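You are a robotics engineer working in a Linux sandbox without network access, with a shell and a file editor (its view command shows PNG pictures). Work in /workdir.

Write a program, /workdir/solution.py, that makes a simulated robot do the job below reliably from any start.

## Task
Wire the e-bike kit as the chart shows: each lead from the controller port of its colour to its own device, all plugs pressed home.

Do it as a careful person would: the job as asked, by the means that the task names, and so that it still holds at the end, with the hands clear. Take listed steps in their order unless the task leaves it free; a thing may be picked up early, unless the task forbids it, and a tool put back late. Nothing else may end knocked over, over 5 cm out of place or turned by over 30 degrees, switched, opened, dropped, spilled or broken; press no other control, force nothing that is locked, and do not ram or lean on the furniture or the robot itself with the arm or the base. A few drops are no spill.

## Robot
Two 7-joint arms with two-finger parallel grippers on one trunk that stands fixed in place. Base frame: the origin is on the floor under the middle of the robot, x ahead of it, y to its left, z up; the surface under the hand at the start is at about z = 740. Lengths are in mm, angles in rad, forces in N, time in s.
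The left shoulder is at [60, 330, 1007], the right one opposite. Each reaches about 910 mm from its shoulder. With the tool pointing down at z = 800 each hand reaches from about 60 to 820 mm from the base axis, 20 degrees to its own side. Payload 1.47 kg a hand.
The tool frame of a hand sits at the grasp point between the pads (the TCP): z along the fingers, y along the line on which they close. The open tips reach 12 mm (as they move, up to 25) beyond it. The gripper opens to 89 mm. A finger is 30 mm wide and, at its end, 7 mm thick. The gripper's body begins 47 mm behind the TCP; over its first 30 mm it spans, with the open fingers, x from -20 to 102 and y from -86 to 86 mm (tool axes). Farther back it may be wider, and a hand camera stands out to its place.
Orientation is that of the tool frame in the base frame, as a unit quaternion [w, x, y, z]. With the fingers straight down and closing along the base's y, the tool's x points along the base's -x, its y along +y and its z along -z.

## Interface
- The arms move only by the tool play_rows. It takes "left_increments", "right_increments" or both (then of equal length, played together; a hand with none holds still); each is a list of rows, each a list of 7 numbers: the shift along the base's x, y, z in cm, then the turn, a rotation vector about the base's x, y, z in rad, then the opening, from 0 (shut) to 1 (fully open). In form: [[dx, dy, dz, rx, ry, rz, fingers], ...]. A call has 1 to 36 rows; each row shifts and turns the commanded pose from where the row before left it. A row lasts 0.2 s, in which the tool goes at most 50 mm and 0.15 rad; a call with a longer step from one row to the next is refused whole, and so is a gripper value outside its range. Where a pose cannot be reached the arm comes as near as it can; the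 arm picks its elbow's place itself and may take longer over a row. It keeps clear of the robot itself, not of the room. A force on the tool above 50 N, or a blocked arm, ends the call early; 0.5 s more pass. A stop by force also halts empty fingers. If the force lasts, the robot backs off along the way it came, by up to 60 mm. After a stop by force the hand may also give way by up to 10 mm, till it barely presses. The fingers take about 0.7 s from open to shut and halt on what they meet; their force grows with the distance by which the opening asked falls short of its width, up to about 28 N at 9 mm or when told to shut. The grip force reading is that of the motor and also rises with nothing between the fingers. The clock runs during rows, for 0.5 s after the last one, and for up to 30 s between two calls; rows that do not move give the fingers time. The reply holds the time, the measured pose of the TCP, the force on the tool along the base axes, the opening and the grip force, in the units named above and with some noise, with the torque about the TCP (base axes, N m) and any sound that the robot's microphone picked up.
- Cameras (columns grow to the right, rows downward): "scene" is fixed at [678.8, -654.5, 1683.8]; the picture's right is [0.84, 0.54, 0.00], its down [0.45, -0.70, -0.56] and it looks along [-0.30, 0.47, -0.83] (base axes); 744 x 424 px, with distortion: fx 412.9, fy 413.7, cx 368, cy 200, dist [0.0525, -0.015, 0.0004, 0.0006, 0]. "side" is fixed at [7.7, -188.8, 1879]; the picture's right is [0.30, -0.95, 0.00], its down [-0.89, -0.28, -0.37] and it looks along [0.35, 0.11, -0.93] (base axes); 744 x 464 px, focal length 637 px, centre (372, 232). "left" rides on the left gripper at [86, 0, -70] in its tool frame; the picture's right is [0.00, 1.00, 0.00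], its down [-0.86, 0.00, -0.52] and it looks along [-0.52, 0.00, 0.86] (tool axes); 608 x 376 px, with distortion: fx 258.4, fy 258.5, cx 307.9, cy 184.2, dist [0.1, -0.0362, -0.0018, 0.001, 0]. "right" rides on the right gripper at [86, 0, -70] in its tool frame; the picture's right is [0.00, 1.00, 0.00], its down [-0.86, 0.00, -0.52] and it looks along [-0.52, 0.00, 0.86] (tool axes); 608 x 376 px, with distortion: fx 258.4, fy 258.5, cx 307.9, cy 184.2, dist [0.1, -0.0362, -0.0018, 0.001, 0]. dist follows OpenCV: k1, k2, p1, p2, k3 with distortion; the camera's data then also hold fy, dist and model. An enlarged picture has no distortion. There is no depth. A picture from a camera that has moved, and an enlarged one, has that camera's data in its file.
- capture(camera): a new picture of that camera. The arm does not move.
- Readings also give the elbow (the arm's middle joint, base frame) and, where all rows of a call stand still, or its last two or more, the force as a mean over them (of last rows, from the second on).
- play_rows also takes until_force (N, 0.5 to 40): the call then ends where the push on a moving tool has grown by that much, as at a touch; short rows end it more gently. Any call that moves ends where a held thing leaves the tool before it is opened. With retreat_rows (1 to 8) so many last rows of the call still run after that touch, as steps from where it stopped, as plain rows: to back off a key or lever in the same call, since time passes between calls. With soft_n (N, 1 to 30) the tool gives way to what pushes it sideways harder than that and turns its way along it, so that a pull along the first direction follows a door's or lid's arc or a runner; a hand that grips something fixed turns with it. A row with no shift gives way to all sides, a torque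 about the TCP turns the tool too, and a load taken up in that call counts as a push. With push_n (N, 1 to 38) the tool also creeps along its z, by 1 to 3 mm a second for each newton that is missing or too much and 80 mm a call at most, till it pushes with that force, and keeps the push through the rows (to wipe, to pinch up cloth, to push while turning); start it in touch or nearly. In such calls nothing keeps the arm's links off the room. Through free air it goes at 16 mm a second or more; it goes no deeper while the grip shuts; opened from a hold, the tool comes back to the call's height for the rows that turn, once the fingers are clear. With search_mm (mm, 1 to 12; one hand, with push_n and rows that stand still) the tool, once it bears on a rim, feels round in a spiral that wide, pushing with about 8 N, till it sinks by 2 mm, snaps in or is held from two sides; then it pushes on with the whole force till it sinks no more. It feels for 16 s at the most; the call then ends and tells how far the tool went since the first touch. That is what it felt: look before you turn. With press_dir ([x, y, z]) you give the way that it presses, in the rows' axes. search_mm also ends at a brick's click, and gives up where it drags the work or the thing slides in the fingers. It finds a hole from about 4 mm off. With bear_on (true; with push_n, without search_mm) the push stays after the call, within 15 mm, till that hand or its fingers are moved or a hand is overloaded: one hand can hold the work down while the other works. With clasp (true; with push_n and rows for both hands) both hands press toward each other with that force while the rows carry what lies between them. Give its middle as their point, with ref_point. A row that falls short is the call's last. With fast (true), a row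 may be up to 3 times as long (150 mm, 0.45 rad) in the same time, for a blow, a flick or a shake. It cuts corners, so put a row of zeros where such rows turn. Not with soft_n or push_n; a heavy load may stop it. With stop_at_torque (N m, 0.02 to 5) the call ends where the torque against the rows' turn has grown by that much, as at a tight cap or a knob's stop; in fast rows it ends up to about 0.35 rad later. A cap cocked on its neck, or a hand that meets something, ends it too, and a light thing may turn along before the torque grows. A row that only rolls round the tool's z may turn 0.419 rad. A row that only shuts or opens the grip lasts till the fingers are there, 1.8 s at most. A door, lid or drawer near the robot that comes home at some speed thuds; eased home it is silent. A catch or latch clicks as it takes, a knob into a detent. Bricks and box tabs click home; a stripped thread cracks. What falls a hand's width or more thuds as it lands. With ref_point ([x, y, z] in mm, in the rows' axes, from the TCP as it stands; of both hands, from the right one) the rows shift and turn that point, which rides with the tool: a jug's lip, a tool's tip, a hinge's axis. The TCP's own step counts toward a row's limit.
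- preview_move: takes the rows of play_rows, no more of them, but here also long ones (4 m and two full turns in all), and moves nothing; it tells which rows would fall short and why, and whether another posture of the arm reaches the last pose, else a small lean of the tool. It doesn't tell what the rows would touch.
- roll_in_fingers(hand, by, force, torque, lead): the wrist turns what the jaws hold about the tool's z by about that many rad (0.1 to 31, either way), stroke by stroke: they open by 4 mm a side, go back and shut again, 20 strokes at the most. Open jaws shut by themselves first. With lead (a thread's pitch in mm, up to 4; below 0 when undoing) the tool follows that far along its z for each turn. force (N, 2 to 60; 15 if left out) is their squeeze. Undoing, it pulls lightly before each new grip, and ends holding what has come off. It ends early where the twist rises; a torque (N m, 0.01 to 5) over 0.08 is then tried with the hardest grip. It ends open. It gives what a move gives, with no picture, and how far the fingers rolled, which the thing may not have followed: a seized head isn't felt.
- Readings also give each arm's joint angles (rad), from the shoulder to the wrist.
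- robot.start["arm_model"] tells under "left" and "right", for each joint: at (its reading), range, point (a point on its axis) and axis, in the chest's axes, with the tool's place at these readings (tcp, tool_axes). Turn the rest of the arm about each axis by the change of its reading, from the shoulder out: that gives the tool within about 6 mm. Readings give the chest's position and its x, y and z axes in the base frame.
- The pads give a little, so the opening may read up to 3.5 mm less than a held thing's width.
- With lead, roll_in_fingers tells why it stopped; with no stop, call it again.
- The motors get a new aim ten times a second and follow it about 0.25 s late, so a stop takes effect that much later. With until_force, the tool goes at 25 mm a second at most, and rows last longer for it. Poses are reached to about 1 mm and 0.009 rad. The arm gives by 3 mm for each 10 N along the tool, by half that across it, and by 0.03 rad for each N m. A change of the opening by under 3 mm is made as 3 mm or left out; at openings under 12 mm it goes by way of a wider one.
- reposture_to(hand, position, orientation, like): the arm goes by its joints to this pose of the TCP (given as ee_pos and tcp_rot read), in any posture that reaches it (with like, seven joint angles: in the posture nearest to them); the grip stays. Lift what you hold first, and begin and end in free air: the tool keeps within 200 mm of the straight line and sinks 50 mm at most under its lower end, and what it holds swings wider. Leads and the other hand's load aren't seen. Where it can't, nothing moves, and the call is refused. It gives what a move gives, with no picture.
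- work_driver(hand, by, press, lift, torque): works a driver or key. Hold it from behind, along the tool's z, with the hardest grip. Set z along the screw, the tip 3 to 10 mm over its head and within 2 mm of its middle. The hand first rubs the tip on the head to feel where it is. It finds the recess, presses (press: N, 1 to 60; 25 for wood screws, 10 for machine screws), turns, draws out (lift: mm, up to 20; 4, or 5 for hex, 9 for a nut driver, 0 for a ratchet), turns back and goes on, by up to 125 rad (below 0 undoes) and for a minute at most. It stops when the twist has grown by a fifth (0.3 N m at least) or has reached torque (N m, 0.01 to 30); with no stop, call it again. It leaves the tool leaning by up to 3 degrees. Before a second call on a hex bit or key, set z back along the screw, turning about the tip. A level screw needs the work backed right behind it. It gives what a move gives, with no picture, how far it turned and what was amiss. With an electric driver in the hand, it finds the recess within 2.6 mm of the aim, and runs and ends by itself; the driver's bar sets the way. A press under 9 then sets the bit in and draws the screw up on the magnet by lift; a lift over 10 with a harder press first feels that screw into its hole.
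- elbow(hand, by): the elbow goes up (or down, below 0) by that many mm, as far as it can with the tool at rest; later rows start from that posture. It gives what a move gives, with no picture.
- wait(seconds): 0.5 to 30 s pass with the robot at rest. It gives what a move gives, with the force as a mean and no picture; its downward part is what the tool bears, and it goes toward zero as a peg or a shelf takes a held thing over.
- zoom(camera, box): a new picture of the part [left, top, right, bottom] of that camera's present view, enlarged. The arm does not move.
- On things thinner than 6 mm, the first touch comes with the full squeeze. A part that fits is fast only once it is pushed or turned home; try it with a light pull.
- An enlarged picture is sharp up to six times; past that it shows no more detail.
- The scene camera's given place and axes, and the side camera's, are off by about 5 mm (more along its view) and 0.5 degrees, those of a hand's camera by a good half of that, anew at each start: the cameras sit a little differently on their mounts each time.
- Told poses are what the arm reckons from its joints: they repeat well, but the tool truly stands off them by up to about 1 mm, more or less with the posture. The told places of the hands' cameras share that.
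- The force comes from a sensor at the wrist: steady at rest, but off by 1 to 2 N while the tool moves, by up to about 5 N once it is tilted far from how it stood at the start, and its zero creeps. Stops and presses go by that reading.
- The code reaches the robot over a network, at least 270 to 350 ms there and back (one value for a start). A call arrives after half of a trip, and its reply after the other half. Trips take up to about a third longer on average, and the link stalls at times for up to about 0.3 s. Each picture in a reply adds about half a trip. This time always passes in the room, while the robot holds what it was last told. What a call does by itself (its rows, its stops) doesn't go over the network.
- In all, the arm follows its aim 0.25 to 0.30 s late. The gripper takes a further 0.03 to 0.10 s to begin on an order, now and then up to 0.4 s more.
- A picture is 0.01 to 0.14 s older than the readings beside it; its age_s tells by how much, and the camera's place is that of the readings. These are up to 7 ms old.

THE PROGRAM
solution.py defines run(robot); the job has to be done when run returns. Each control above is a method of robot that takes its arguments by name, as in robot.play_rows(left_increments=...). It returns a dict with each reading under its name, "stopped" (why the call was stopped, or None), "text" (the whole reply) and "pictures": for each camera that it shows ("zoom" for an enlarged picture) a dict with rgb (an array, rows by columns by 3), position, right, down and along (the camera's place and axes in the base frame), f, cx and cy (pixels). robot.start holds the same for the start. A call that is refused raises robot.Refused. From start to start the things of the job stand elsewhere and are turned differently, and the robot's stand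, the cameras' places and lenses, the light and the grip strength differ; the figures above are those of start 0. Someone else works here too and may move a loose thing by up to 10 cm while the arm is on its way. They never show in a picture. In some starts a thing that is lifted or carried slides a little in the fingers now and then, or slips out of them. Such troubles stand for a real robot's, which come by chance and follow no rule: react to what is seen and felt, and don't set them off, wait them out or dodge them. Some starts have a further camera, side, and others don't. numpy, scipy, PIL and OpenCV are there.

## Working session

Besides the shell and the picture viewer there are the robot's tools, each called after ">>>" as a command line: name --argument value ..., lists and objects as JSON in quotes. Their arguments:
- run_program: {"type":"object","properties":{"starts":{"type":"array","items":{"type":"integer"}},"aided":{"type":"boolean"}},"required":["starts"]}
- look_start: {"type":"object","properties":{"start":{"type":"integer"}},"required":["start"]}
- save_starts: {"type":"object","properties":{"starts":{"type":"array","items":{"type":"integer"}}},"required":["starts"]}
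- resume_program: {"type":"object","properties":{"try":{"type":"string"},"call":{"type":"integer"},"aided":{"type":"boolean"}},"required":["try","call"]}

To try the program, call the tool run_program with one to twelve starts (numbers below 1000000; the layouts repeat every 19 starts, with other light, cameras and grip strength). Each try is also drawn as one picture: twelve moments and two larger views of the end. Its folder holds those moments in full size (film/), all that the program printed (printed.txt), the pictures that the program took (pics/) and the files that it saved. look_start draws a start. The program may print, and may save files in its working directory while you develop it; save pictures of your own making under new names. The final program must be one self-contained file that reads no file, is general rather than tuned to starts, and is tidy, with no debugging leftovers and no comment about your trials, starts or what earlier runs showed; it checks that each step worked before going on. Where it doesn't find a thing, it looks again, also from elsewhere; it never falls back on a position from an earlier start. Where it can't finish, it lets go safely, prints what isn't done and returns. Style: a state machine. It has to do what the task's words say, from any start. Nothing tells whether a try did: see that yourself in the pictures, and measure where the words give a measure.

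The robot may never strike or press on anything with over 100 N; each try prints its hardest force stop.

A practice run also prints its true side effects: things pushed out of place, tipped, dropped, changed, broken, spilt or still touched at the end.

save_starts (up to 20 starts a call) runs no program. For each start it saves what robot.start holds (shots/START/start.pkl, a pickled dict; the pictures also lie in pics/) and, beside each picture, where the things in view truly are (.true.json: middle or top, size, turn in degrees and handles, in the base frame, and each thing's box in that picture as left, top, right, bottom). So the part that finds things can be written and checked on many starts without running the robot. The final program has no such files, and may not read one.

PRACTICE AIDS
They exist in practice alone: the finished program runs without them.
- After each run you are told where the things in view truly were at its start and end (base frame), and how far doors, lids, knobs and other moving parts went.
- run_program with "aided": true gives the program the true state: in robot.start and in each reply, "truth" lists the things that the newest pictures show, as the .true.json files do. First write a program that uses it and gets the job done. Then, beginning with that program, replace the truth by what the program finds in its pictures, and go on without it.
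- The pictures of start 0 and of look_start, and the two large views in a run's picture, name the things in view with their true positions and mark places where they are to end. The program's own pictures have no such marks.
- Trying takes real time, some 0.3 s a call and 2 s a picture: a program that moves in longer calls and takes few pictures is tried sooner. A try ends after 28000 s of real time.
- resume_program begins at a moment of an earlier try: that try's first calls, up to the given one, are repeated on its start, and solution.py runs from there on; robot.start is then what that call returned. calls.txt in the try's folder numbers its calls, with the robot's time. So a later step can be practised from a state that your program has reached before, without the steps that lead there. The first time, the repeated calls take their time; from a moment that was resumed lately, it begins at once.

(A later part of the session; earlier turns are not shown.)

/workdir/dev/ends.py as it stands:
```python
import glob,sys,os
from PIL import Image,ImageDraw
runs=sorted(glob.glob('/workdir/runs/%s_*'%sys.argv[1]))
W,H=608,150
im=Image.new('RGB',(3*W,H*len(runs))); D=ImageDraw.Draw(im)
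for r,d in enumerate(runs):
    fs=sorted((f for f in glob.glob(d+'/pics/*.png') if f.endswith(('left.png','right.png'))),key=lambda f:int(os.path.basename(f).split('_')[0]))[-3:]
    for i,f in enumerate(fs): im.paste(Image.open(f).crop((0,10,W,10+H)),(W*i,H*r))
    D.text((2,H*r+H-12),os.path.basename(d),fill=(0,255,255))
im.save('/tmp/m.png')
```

View /tmp/m.png

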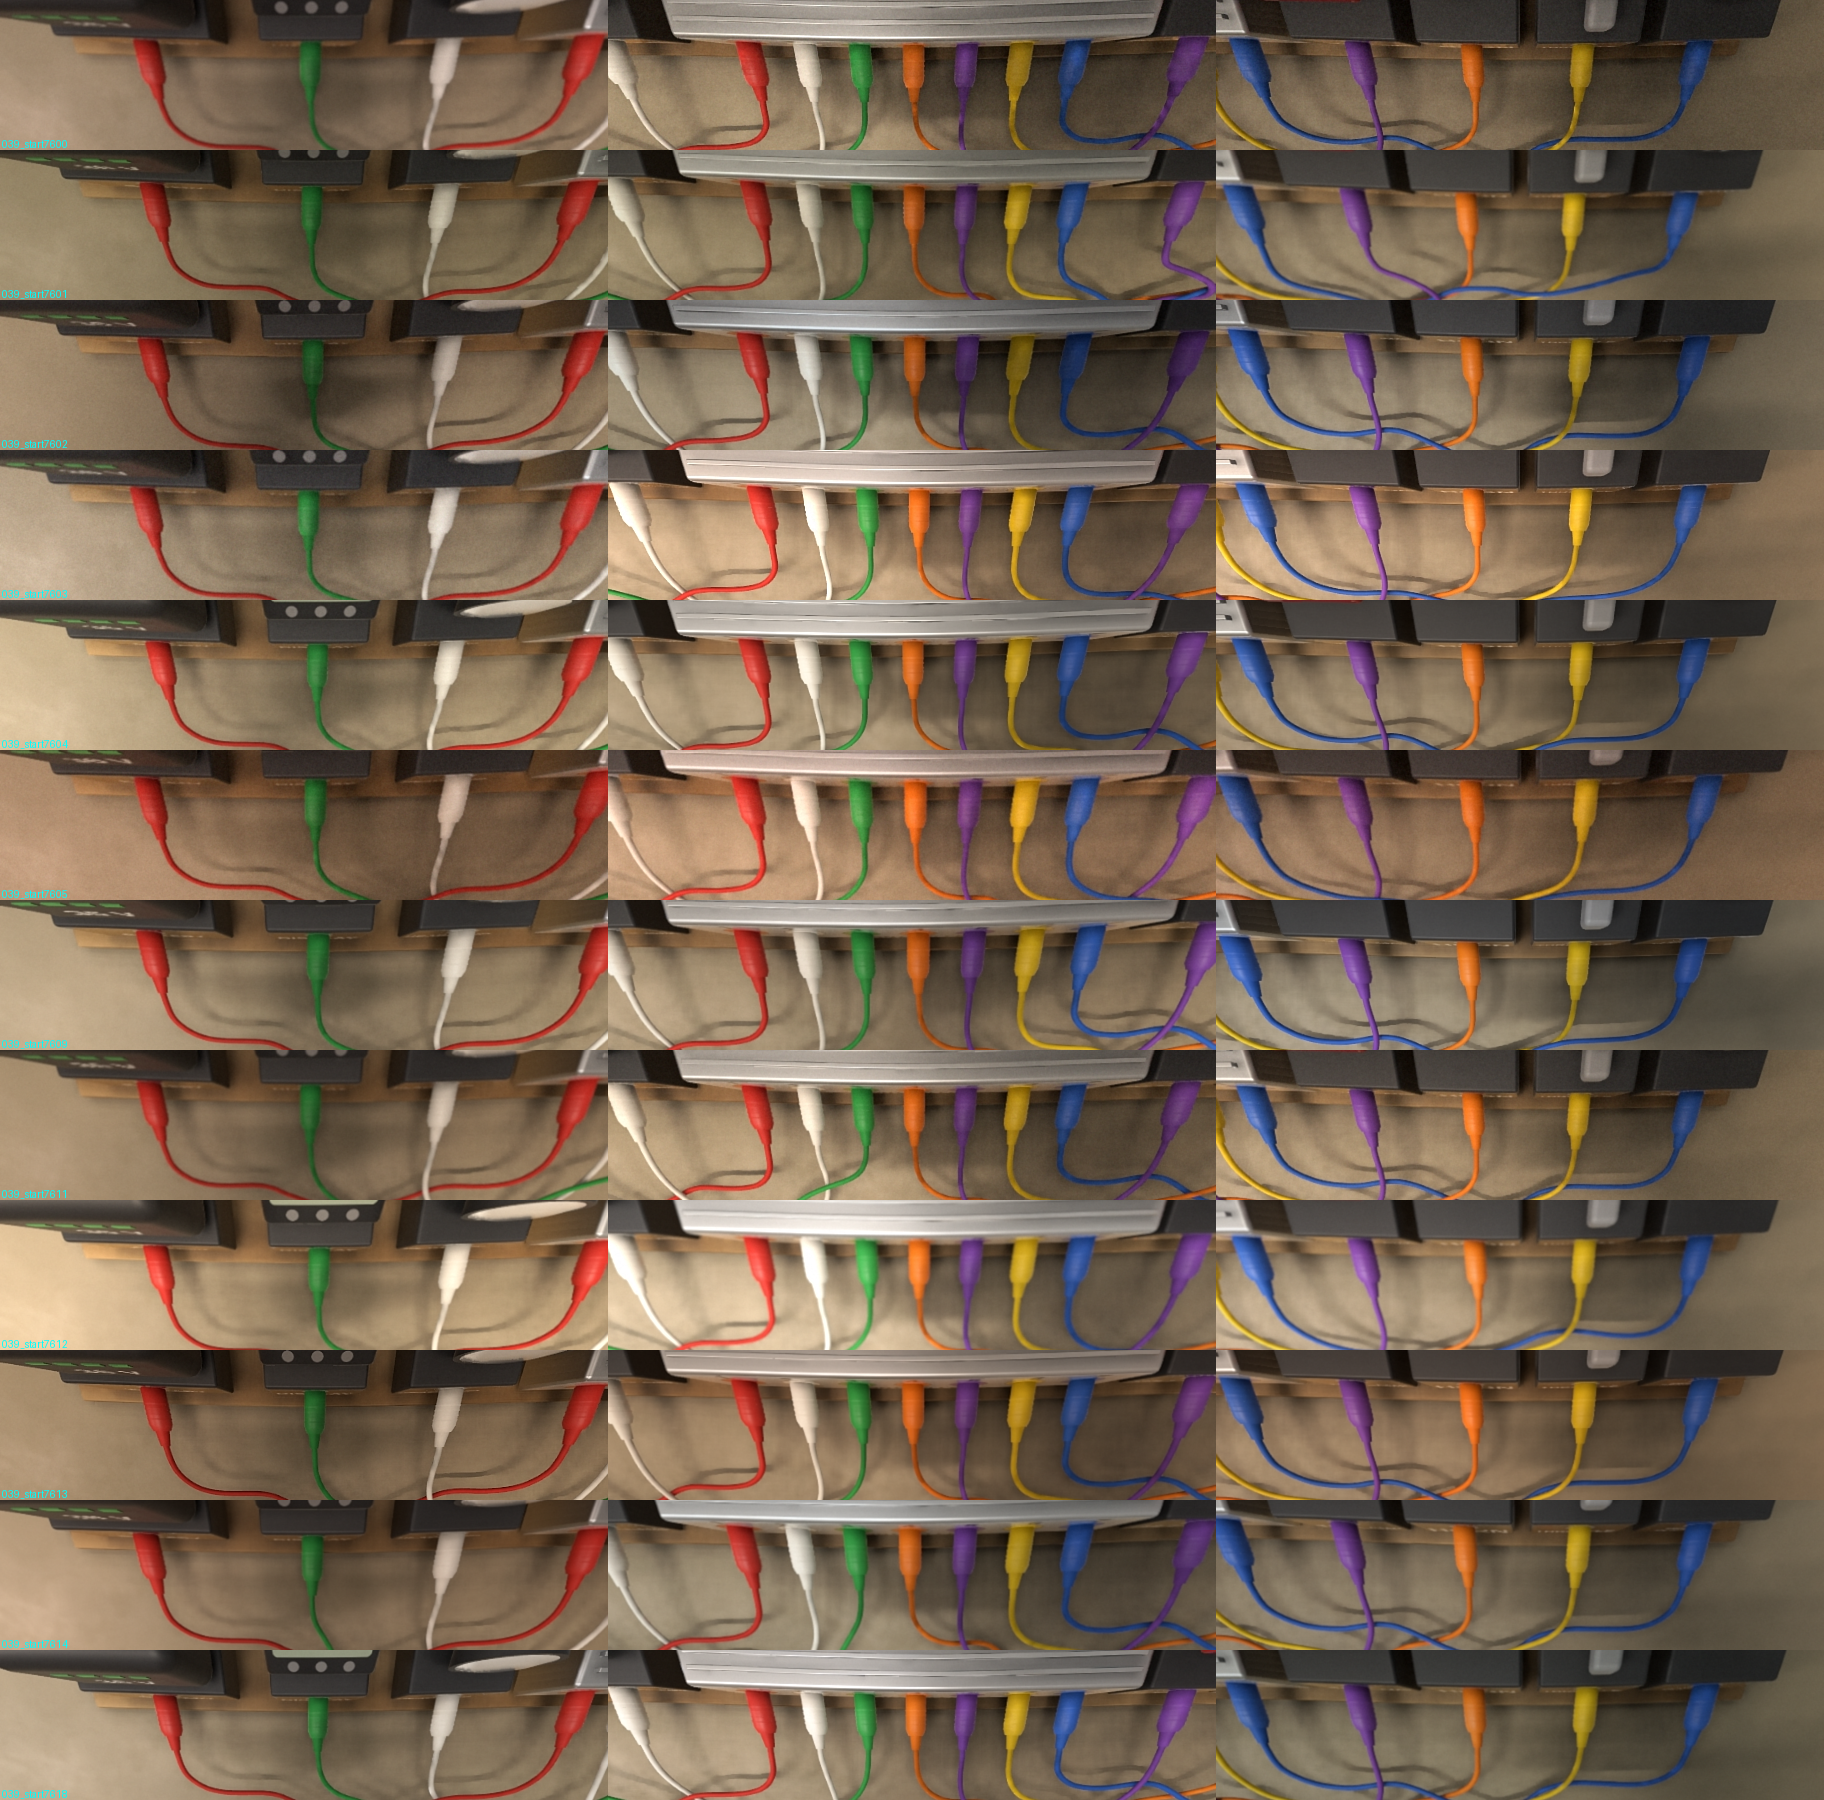

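>>> run_program --starts '[9506,9507,9508,9510,9515,9516,9517,123457,271828,314159,654321,999983]'

```text
start 9506: the program ran to its end; ended at 1417 s after 713 calls; force stops 0; side effects: none; picture: runs/040_start9506/film.png
truly, at the start (base frame, mm): red lead middle [346.0, 150.0, 743.0]; red plug middle [357.0, -31.0, 747.0], turned -175.0 degrees; red plug middle [321.0, 331.0, 747.0], turned 6.0 degrees; green lead middle [487.0, -296.0, 743.0]; green plug middle [442.0, -119.0, 747.0], turned 12.0 degrees; green plug middle [517.0, -475.0, 747.0], turned -169.0 degrees; white lead middle [483.0, 206.0, 744.0]; white plug middle [493.0, 24.0, 747.0], turned -175.0 degrees; white plug middle [459.0, 386.0, 747.0], turned -4.0 degrees; purple lead middle [292.0, -289.0, 743.0]; purple plug middle [293.0, -107.0, 747.0], turned -2.0 degrees; purple plug middle [276.0, -470.0, 747.0], turned 177.0 degrees; orange lead middle [409.0, -303.0, 743.0]; orange plug middle [406.0, -121.0, 747.0], turned -1.0 degrees; orange plug middle [409.0, -486.0, 747.0], turned -174.0 degrees; yellow lead middle [449.0, 275.0, 743.0]
truly, at the end (base frame, mm): red lead middle [459.0, 219.0, 770.0]; red plug middle [522.0, 78.0, 776.0], turned -152.0 degrees; red plug middle [522.0, 362.0, 776.0], turned -92.0 degrees; green lead middle [445.0, 130.0, 767.0]; green plug middle [522.0, 255.0, 776.0], turned -85.0 degrees; green plug middle [522.0, 6.0, 776.0], turned -91.0 degrees; white lead middle [432.0, 86.0, 766.0]; white plug middle [522.0, 42.0, 776.0], turned 95.0 degrees; white plug middle [522.0, 165.0, 776.0], turned 90.0 degrees; purple lead middle [424.0, -140.0, 761.0]; purple plug middle [522.0, -66.0, 776.0], turned 81.0 degrees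; purple plug middle [522.0, -210.0, 776.0], turned -85.0 degrees; orange lead middle [448.0, -157.0, 761.0]; orange plug middle [522.0, -30.0, 776.0], turned 85.0 degrees; orange plug middle [522.0, -285.0, 776.0], turned -84.0 degrees; yellow lead middle [450.0, -230.0, 768.0]
All seven leads are wired.

start 9507: the program ran to its end; ended at 1432 s after 718 calls; force stops 0; side effects: none; picture: runs/040_start9507/film.png
truly, at the start (base frame, mm): red lead middle [414.0, 371.0, 744.0]; red plug middle [346.0, 201.0, 747.0], turned 165.0 degrees; red plug middle [465.0, 545.0, 747.0], turned -16.0 degrees; green lead middle [486.0, -222.0, 743.0]; green plug middle [484.0, -40.0, 747.0], turned -1.0 degrees; green plug middle [474.0, -403.0, 747.0], turned 178.0 degrees; white lead middle [442.0, 265.0, 743.0]; white plug middle [435.0, 83.0, 747.0], turned 180.0 degrees; white plug middle [435.0, 447.0, 747.0], turned -14.0 degrees; purple lead middle [374.0, -336.0, 743.0]; purple plug middle [318.0, -167.0, 751.0], turned 147.0 degrees; purple plug middle [408.0, -514.0, 747.0], turned -164.0 degrees; orange lead middle [416.0, -167.0, 743.0]; orange plug middle [434.0, 14.0, 747.0], turned -8.0 degrees; orange plug middle [384.0, -346.0, 747.0], turned 172.0 degrees; yellow lead middle [401.0, 224.0, 743.0]
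truly, at the end (base frame, mm): red lead middle [459.0, 270.0, 767.0]; red plug middle [522.0, 128.0, 776.0], turned -92.0 degrees; red plug middle [522.0, 412.0, 776.0], turned -89.0 degrees; green lead middle [444.0, 181.0, 766.0]; green plug middle [522.0, 305.0, 776.0], turned 89.0 degrees; green plug middle [522.0, 56.0, 776.0], turned -91.0 degrees; white lead middle [423.0, 152.0, 758.0]; white plug middle [522.0, 92.0, 776.0], turned 106.0 degrees; white plug middle [522.0, 215.0, 776.0], turned -87.0 degrees; purple lead middle [425.0, -88.0, 758.0]; purple plug middle [522.0, -16.0, 776.0], turned 86.0 degrees; purple plug middle [522.0, -160.0, 776.0], turned -93.0 degrees; orange lead middle [448.0, -108.0, 760.0]; orange plug middle [522.0, 20.0, 776.0], turned -85.0 degrees; orange plug middle [522.0, -235.0, 776.0], turned 166.0 degrees; yellow lead middle [453.0, -183.0, 771.0]
All seven leads are wired.

start 9508: the program ran to its end; ended at 1614 s after 752 calls; force stops 0; side effects: none; picture: runs/040_start9508/film.png
truly, at the start (base frame, mm): red lead middle [400.0, 256.0, 745.0]; red plug middle [348.0, 82.0, 747.0], turned 165.0 degrees; red plug middle [434.0, 434.0, 747.0], turned -13.0 degrees; green lead middle [474.0, -365.0, 743.0]; green plug middle [480.0, -183.0, 747.0], turned -4.0 degrees; green plug middle [454.0, -546.0, 747.0], turned 176.0 degrees; white lead middle [516.0, 248.0, 743.0]; white plug middle [519.0, 57.0, 747.0], turned 174.0 degrees; white plug middle [554.0, 419.0, 747.0], turned -6.0 degrees; purple lead middle [335.0, -394.0, 744.0]; purple plug middle [316.0, -216.0, 748.0], turned -24.0 degrees; purple plug middle [328.0, -574.0, 747.0], turned 180.0 degrees; orange lead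 middle [345.0, -330.0, 743.0]; orange plug middle [275.0, -167.0, 747.0], turned 28.0 degrees; orange plug middle [398.0, -503.0, 747.0], turned -159.0 degrees; yellow lead middle [391.0, 205.0, 744.0]
truly, at the end (base frame, mm): red lead middle [461.0, 170.0, 771.0]; red plug middle [522.0, 28.0, 776.0], turned 92.0 degrees; red plug middle [522.0, 312.0, 776.0], turned 90.0 degrees; green lead middle [446.0, 81.0, 760.0]; green plug middle [522.0, 205.0, 776.0], turned 88.0 degrees; green plug middle [522.0, -44.0, 776.0], turned -62.0 degrees; white lead middle [430.0, 71.0, 759.0]; white plug middle [522.0, -8.0, 776.0], turned -83.0 degrees; white plug middle [522.0, 115.0, 776.0], turned -88.0 degrees; purple lead middle [424.0, -189.0, 760.0]; purple plug middle [522.0, -116.0, 776.0], turned -88.0 degrees; purple plug middle [522.0, -260.0, 776.0], turned -92.0 degrees; orange lead middle [446.0, -207.0, 768.0]; orange plug middle [522.0, -80.0, 776.0], turned -44.0 degrees; orange plug middle [522.0, -335.0, 776.0], turned 116.0 degrees; yellow lead middle [449.0, -282.0, 759.0]
All seven leads are wired.

start 9510: the program ran to its end; ended at 1339 s after 678 calls; force stops 0; side effects: none; picture: runs/040_start9510/film.png
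truly, at the start (base frame, mm): red lead middle [302.0, 233.0, 743.0]; red plug middle [287.0, 52.0, 747.0], turned 177.0 degrees; red plug middle [303.0, 415.0, 747.0], turned -2.0 degrees; green lead middle [480.0, -216.0, 743.0]; green plug middle [462.0, -34.0, 747.0], turned 4.0 degrees; green plug middle [483.0, -397.0, 747.0], turned -177.0 degrees; white lead middle [393.0, 237.0, 743.0]; white plug middle [327.0, 68.0, 747.0], turned 161.0 degrees; white plug middle [446.0, 412.0, 747.0], turned -19.0 degrees; purple lead middle [321.0, -296.0, 743.0]; purple plug middle [299.0, -116.0, 747.0], turned 5.0 degrees; purple plug middle [328.0, -478.0, 747.0], turned -176.0 degrees; orange lead middle [389.0, -187.0, 743.0]; orange plug middle [385.0, -5.0, 747.0], turned 0.0 degrees; orange plug middle [380.0, -368.0, 747.0], turned 179.0 degrees; yellow lead middle [469.0, 371.0, 743.0]
truly, at the end (base frame, mm): red lead middle [460.0, 269.0, 768.0]; red plug middle [522.0, 128.0, 776.0], turned -92.0 degrees; red plug middle [522.0, 412.0, 776.0], turned -86.0 degrees; green lead middle [445.0, 181.0, 764.0]; green plug middle [522.0, 305.0, 776.0], turned -79.0 degrees; green plug middle [522.0, 56.0, 776.0], turned -89.0 degrees; white lead middle [423.0, 148.0, 757.0]; white plug middle [522.0, 92.0, 776.0], turned 89.0 degrees; white plug middle [522.0, 215.0, 776.0], turned -83.0 degrees; purple lead middle [424.0, -88.0, 761.0]; purple plug middle [522.0, -16.0, 776.0], turned -94.0 degrees; purple plug middle [522.0, -160.0, 776.0], turned -92.0 degrees; orange lead middle [448.0, -107.0, 760.0]; orange plug middle [522.0, 20.0, 776.0], turned 92.0 degrees; orange plug middle [522.0, -235.0, 776.0], turned -97.0 degrees; yellow lead middle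 [448.0, -181.0, 763.0]
All seven leads are wired.

start 9515: the program ran to its end; ended at 1490 s after 712 calls; force stops 0; side effects: none; picture: runs/040_start9515/film.png
truly, at the start (base frame, mm): red lead middle [400.0, 143.0, 743.0]; red plug middle [382.0, -38.0, 747.0], turned 176.0 degrees; red plug middle [402.0, 325.0, 747.0], turned -3.0 degrees; green lead middle [582.0, -400.0, 745.0]; green plug middle [540.0, -223.0, 747.0], turned 16.0 degrees; green plug middle [643.0, -572.0, 747.0], turned -164.0 degrees; white lead middle [508.0, 70.0, 743.0]; white plug middle [547.0, -107.0, 747.0], turned -166.0 degrees; white plug middle [454.0, 244.0, 747.0], turned 15.0 degrees; purple lead middle [414.0, -330.0, 743.0]; purple plug middle [404.0, -149.0, 747.0], turned 1.0 degrees; purple plug middle [410.0, -512.0, 747.0], turned -179.0 degrees; orange lead middle [584.0, -375.0, 743.0]; orange plug middle [585.0, -193.0, 747.0], turned -2.0 degrees; orange plug middle [568.0, -556.0, 747.0], turned 177.0 degrees; yellow lead middle [584.0, 170.0, 743.0]
truly, at the end (base frame, mm): red lead middle [561.0, 170.0, 765.0]; red plug middle [622.0, 28.0, 776.0], turned -91.0 degrees; red plug middle [622.0, 312.0, 776.0], turned -97.0 degrees; green lead middle [545.0, 76.0, 766.0]; green plug middle [622.0, 205.0, 776.0], turned -91.0 degrees; green plug middle [622.0, -44.0, 776.0], turned -88.0 degrees; white lead middle [523.0, 52.0, 758.0]; white plug middle [622.0, -8.0, 776.0], turned -88.0 degrees; white plug middle [622.0, 115.0, 776.0], turned -88.0 degrees; purple lead middle [524.0, -188.0, 759.0]; purple plug middle [622.0, -116.0, 776.0], turned 89.0 degrees; purple plug middle [622.0, -260.0, 776.0], turned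 -91.0 degrees; orange lead middle [555.0, -210.0, 759.0]; orange plug middle [622.0, -80.0, 776.0], turned 91.0 degrees; orange plug middle [622.0, -335.0, 776.0], turned 90.0 degrees; yellow lead middle [559.0, -278.0, 761.0]
All seven leads are wired.

start 9516: the program ran to its end; ended at 1928 s after 892 calls; force stops 0; side effects: none; picture: runs/040_start9516/film.png
truly, at the start (base frame, mm): red lead middle [344.0, 231.0, 743.0]; red plug middle [330.0, 49.0, 747.0], turned 177.0 degrees; red plug middle [344.0, 413.0, 747.0], turned -2.0 degrees; green lead middle [533.0, -140.0, 743.0]; green plug middle [551.0, 41.0, 747.0], turned -8.0 degrees; green plug middle [500.0, -319.0, 747.0], turned 172.0 degrees; white lead middle [543.0, 350.0, 745.0]; white plug middle [544.0, 165.0, 747.0], turned 171.0 degrees; white plug middle [592.0, 525.0, 747.0], turned -9.0 degrees; purple lead middle [369.0, -156.0, 744.0]; purple plug middle [415.0, 21.0, 747.0], turned -15.0 degrees; purple plug middle [322.0, -331.0, 747.0], turned 165.0 degrees; orange lead middle [498.0, -244.0, 744.0]; orange plug middle [540.0, -67.0, 747.0], turned -13.0 degrees; orange plug middle [462.0, -422.0, 747.0], turned 167.0 degrees; yellow lead middle [493.0, 204.0, 743.0]
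truly, at the end (base frame, mm): red lead middle [509.0, 269.0, 771.0]; red plug middle [572.0, 128.0, 776.0], turned 116.0 degrees; red plug middle [572.0, 412.0, 776.0], turned -85.0 degrees; green lead middle [493.0, 181.0, 766.0]; green plug middle [572.0, 305.0, 776.0], turned -82.0 degrees; green plug middle [572.0, 56.0, 776.0], turned 91.0 degrees; white lead middle [471.0, 161.0, 758.0]; white plug middle [572.0, 92.0, 776.0], turned 92.0 degrees; white plug middle [572.0, 215.0, 775.0], turned -82.0 degrees; purple lead middle [474.0, -85.0, 760.0]; purple plug middle [572.0, -16.0, 776.0], turned 134.0 degrees; purple plug middle [572.0, -160.0, 776.0], turned -93.0 degrees; orange lead middle [498.0, -107.0, 759.0]; orange plug middle [572.0, 20.0, 776.0], turned 88.0 degrees; orange plug middle [572.0, -235.0, 776.0], turned -93.0 degrees; yellow lead middle [501.0, -183.0, 762.0]
All seven leads are wired.

start 9517: the program ran to its end; ended at 1547 s after 733 calls; force stops 0; side effects: none; picture: runs/040_start9517/film.png
truly, at the start (base frame, mm): red lead middle [322.0, 461.0, 743.0]; red plug middle [304.0, 284.0, 747.0], turned 179.0 degrees; red plug middle [352.0, 639.0, 747.0], turned -17.0 degrees; green lead middle [425.0, -166.0, 743.0]; green plug middle [431.0, 16.0, 747.0], turned -4.0 degrees; green plug middle [405.0, -347.0, 747.0], turned 175.0 degrees; white lead middle [449.0, 280.0, 743.0]; white plug middle [468.0, 99.0, 747.0], turned -174.0 degrees; white plug middle [425.0, 460.0, 747.0], turned 7.0 degrees; purple lead middle [260.0, -196.0, 743.0]; purple plug middle [254.0, -15.0, 747.0], turned 0.0 degrees; purple plug middle [251.0, -378.0, 747.0], turned 179.0 degrees; orange lead middle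 [397.0, -98.0, 743.0]; orange plug middle [414.0, 83.0, 747.0], turned -7.0 degrees; orange plug middle [366.0, -277.0, 747.0], turned 172.0 degrees; yellow lead middle [358.0, 377.0, 743.0]
truly, at the end (base frame, mm): red lead middle [409.0, 370.0, 768.0]; red plug middle [472.0, 228.0, 776.0], turned -89.0 degrees; red plug middle [472.0, 512.0, 776.0], turned -78.0 degrees; green lead middle [394.0, 281.0, 765.0]; green plug middle [472.0, 405.0, 776.0], turned 88.0 degrees; green plug middle [472.0, 156.0, 776.0], turned -92.0 degrees; white lead middle [372.0, 250.0, 759.0]; white plug middle [472.0, 192.0, 776.0], turned -91.0 degrees; white plug middle [472.0, 315.0, 776.0], turned -89.0 degrees; purple lead middle [374.0, 12.0, 760.0]; purple plug middle [472.0, 84.0, 776.0], turned -90.0 degrees; purple plug middle [472.0, -60.0, 776.0], turned -85.0 degrees; orange lead middle [399.0, -7.0, 760.0]; orange plug middle [472.0, 120.0, 776.0], turned -92.0 degrees; orange plug middle [472.0, -135.0, 776.0], turned -79.0 degrees; yellow lead middle [398.0, -81.0, 766.0]
All seven leads are wired.

start 123457: the program ran to its end; ended at 1536 s after 750 calls; force stops 0; side effects: none; picture: runs/040_start123457/film.png
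truly, at the start (base frame, mm): red lead middle [288.0, 194.0, 743.0]; red plug middle [300.0, 13.0, 747.0], turned -174.0 degrees; red plug middle [262.0, 374.0, 747.0], turned 6.0 degrees; green lead middle [480.0, -277.0, 745.0]; green plug middle [509.0, -97.0, 747.0], turned -17.0 degrees; green plug middle [448.0, -455.0, 747.0], turned 174.0 degrees; white lead middle [449.0, 197.0, 743.0]; white plug middle [404.0, 21.0, 747.0], turned 167.0 degrees; white plug middle [481.0, 377.0, 747.0], turned -12.0 degrees; purple lead middle [309.0, -319.0, 743.0]; purple plug middle [293.0, -138.0, 747.0], turned 3.0 degrees; purple plug middle [311.0, -501.0, 747.0], turned -178.0 degrees; orange lead middle [498.0, -214.0, 743.0]; orange plug middle [476.0, -34.0, 747.0], turned 5.0 degrees; orange plug middle [504.0, -395.0, 747.0], turned -177.0 degrees; yellow lead middle [467.0, 92.0, 743.0]
truly, at the end (base frame, mm): red lead middle [457.0, 220.0, 768.0]; red plug middle [522.0, 78.0, 776.0], turned -85.0 degrees; red plug middle [522.0, 362.0, 776.0], turned -86.0 degrees; green lead middle [446.0, 131.0, 768.0]; green plug middle [522.0, 255.0, 776.0], turned 92.0 degrees; green plug middle [522.0, 6.0, 776.0], turned 89.0 degrees; white lead middle [423.0, 100.0, 757.0]; white plug middle [522.0, 42.0, 776.0], turned 109.0 degrees; white plug middle [522.0, 165.0, 776.0], turned -82.0 degrees; purple lead middle [424.0, -138.0, 759.0]; purple plug middle [522.0, -66.0, 776.0], turned -89.0 degrees; purple plug middle [522.0, -210.0, 776.0], turned -91.0 degrees; orange lead middle [450.0, -158.0, 758.0]; orange plug middle [522.0, -30.0, 776.0], turned 88.0 degrees; orange plug middle [522.0, -285.0, 776.0], turned -124.0 degrees; yellow lead middle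 [448.0, -235.0, 765.0]
All seven leads are wired.

start 271828: the program ran to its end; ended at 1684 s after 795 calls; force stops 0; side effects: none; picture: runs/040_start271828/film.png
truly, at the start (base frame, mm): red lead middle [288.0, 194.0, 743.0]; red plug middle [300.0, 13.0, 747.0], turned -174.0 degrees; red plug middle [262.0, 374.0, 747.0], turned 6.0 degrees; green lead middle [480.0, -277.0, 745.0]; green plug middle [509.0, -97.0, 747.0], turned -17.0 degrees; green plug middle [448.0, -455.0, 747.0], turned 174.0 degrees; white lead middle [449.0, 197.0, 743.0]; white plug middle [404.0, 21.0, 747.0], turned 167.0 degrees; white plug middle [481.0, 377.0, 747.0], turned -12.0 degrees; purple lead middle [309.0, -319.0, 743.0]; purple plug middle [293.0, -138.0, 747.0], turned 3.0 degrees; purple plug middle [311.0, -501.0, 747.0], turned -178.0 degrees; orange lead middle [498.0, -214.0, 743.0]; orange plug middle [476.0, -34.0, 747.0], turned 5.0 degrees; orange plug middle [504.0, -395.0, 747.0], turned -177.0 degrees; yellow lead middle [467.0, 92.0, 743.0]
truly, at the end (base frame, mm): red lead middle [459.0, 220.0, 767.0]; red plug middle [522.0, 78.0, 776.0], turned -91.0 degrees; red plug middle [522.0, 362.0, 776.0], turned 86.0 degrees; green lead middle [445.0, 130.0, 767.0]; green plug middle [522.0, 255.0, 776.0], turned 92.0 degrees; white lead middle [424.0, 99.0, 757.0]; white plug middle [522.0, 42.0, 776.0], turned 98.0 degrees; white plug middle [522.0, 165.0, 776.0], turned -86.0 degrees; purple lead middle [424.0, -137.0, 759.0]; purple plug middle [522.0, -66.0, 776.0], turned 89.0 degrees; orange lead middle [449.0, -158.0, 758.0]; orange plug middle [522.0, -30.0, 776.0], turned 91.0 degrees; yellow lead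 middle [446.0, -230.0, 774.0]; yellow plug middle [521.0, -360.0, 775.0], turned -90.0 degrees; yellow plug middle [522.0, -102.0, 776.0], turned -89.0 degrees; blue lead middle [466.0, -287.0, 768.0]
All seven leads are wired.

start 314159: the program ran to its end; ended at 1380 s after 667 calls; force stops 0; side effects: none; picture: runs/040_start314159/film.png
truly, at the start (base frame, mm): red lead middle [373.0, 232.0, 743.0]; red plug middle [396.0, 51.0, 747.0], turned -171.0 degrees; red plug middle [337.0, 410.0, 747.0], turned 10.0 degrees; green lead middle [533.0, -349.0, 743.0]; green plug middle [491.0, -167.0, 747.0], turned 28.0 degrees; green plug middle [514.0, -531.0, 747.0], turned 32.0 degrees; white lead middle [488.0, 169.0, 743.0]; white plug middle [493.0, -12.0, 747.0], turned -176.0 degrees; white plug middle [468.0, 350.0, 747.0], turned 4.0 degrees; purple lead middle [364.0, -221.0, 743.0]; purple plug middle [335.0, -42.0, 747.0], turned 7.0 degrees; purple plug middle [378.0, -403.0, 747.0], turned -174.0 degrees; orange lead middle [491.0, -276.0, 743.0]; orange plug middle [459.0, -97.0, 747.0], turned 8.0 degrees; orange plug middle [508.0, -457.0, 747.0], turned -173.0 degrees; yellow lead middle [530.0, 147.0, 743.0]
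truly, at the end (base frame, mm): red lead middle [510.0, 170.0, 766.0]; red plug middle [572.0, 28.0, 776.0], turned -85.0 degrees; red plug middle [572.0, 312.0, 776.0], turned -94.0 degrees; green lead middle [491.0, 83.0, 758.0]; green plug middle [572.0, 205.0, 776.0], turned 173.0 degrees; green plug middle [572.0, -44.0, 776.0], turned -102.0 degrees; white lead middle [472.0, 54.0, 760.0]; white plug middle [572.0, -8.0, 776.0], turned -92.0 degrees; white plug middle [572.0, 115.0, 776.0], turned -91.0 degrees; purple lead middle [474.0, -188.0, 760.0]; purple plug middle [572.0, -116.0, 776.0], turned -83.0 degrees; purple plug middle [572.0, -260.0, 776.0], turned -71.0 degrees; orange lead middle [499.0, -205.0, 759.0]; orange plug middle [572.0, -80.0, 776.0], turned -89.0 degrees; orange plug middle [572.0, -335.0, 776.0], turned -119.0 degrees; yellow lead middle [498.0, -281.0, 763.0]
All seven leads are wired.

start 654321: the program ran to its end; ended at 1540 s after 726 calls; force stops 0; side effects: none; picture: runs/040_start654321/film.png
truly, at the start (base frame, mm): red lead middle [359.0, 315.0, 743.0]; red plug middle [374.0, 134.0, 747.0], turned -173.0 degrees; red plug middle [330.0, 495.0, 747.0], turned 7.0 degrees; green lead middle [546.0, -207.0, 743.0]; green plug middle [531.0, -30.0, 747.0], turned 0.0 degrees; green plug middle [521.0, -394.0, 747.0], turned 178.0 degrees; white lead middle [490.0, 220.0, 744.0]; white plug middle [480.0, 39.0, 747.0], turned -2.0 degrees; white plug middle [491.0, 402.0, 747.0], turned 177.0 degrees; purple lead middle [360.0, -228.0, 743.0]; purple plug middle [345.0, -47.0, 747.0], turned 3.0 degrees; purple plug middle [359.0, -410.0, 747.0], turned -178.0 degrees; orange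 lead middle [502.0, -276.0, 743.0]; orange plug middle [525.0, -96.0, 747.0], turned -9.0 degrees; orange plug middle [465.0, -454.0, 747.0], turned 170.0 degrees; yellow lead middle [482.0, 260.0, 743.0]
truly, at the end (base frame, mm): red lead middle [510.0, 269.0, 767.0]; red plug middle [572.0, 128.0, 776.0], turned -176.0 degrees; red plug middle [572.0, 412.0, 776.0], turned -88.0 degrees; green lead middle [492.0, 178.0, 768.0]; green plug middle [572.0, 305.0, 776.0], turned 90.0 degrees; green plug middle [572.0, 56.0, 776.0], turned -94.0 degrees; white lead middle [475.0, 134.0, 760.0]; white plug middle [572.0, 92.0, 776.0], turned 91.0 degrees; white plug middle [572.0, 215.0, 776.0], turned -86.0 degrees; purple lead middle [475.0, -88.0, 759.0]; purple plug middle [572.0, -16.0, 776.0], turned 84.0 degrees; purple plug middle [572.0, -160.0, 776.0], turned -97.0 degrees; orange lead middle [500.0, -107.0, 759.0]; orange plug middle [572.0, 20.0, 776.0], turned -91.0 degrees; orange plug middle [572.0, -235.0, 776.0], turned -94.0 degrees; yellow lead middle [497.0, -181.0, 765.0]
All seven leads are wired.

start 999983: the program ran to its end; ended at 1436 s after 712 calls; force stops 0; side effects: none; picture: runs/040_start999983/film.png
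truly, at the start (base frame, mm): red lead middle [373.0, 232.0, 743.0]; red plug middle [396.0, 51.0, 747.0], turned -171.0 degrees; red plug middle [337.0, 410.0, 747.0], turned 10.0 degrees; green lead middle [533.0, -349.0, 743.0]; green plug middle [491.0, -167.0, 747.0], turned 28.0 degrees; green plug middle [514.0, -531.0, 747.0], turned 32.0 degrees; white lead middle [488.0, 169.0, 743.0]; white plug middle [493.0, -12.0, 747.0], turned -176.0 degrees; white plug middle [468.0, 350.0, 747.0], turned 4.0 degrees; purple lead middle [364.0, -221.0, 743.0]; purple plug middle [335.0, -42.0, 747.0], turned 7.0 degrees; purple plug middle [378.0, -403.0, 747.0], turned -174.0 degrees; orange lead middle [491.0, -276.0, 743.0]; orange plug middle [459.0, -97.0, 747.0], turned 8.0 degrees; orange plug middle [508.0, -457.0, 747.0], turned -173.0 degrees; yellow lead middle [530.0, 147.0, 743.0]
truly, at the end (base frame, mm): red lead middle [510.0, 169.0, 766.0]; red plug middle [572.0, 28.0, 776.0], turned -141.0 degrees; red plug middle [572.0, 312.0, 776.0], turned 174.0 degrees; green lead middle [491.0, 83.0, 759.0]; green plug middle [572.0, 205.0, 776.0], turned -82.0 degrees; green plug middle [572.0, -44.0, 776.0], turned -90.0 degrees; white lead middle [472.0, 53.0, 759.0]; white plug middle [572.0, -8.0, 776.0], turned -91.0 degrees; white plug middle [572.0, 115.0, 776.0], turned -87.0 degrees; purple lead middle [475.0, -190.0, 761.0]; purple plug middle [572.0, -116.0, 776.0], turned 102.0 degrees; purple plug middle [572.0, -260.0, 776.0], turned -80.0 degrees; orange lead middle [495.0, -206.0, 761.0]; orange plug middle [572.0, -80.0, 777.0], turned -120.0 degrees; orange plug middle [572.0, -335.0, 776.0], turned -91.0 degrees; yellow lead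 middle [497.0, -281.0, 766.0]
All seven leads are wired.
```

```bash
cd /workdir; python3 dev/ends.py 040; ls runs/040_start271828 runs/040_start271828/film
```

```text
runs/040_start271828:
calls.txt
film
film.png
pics
printed.txt
solution.py

runs/040_start271828/film:
00_0s.png
01_61s.png
02_104s.png
03_172s.png
04_252s.png
05_396s.png
06_565s.png
07_832s.png
08_974s.png
09_1203s.png
10_1408s.png
11_1684s.png
```

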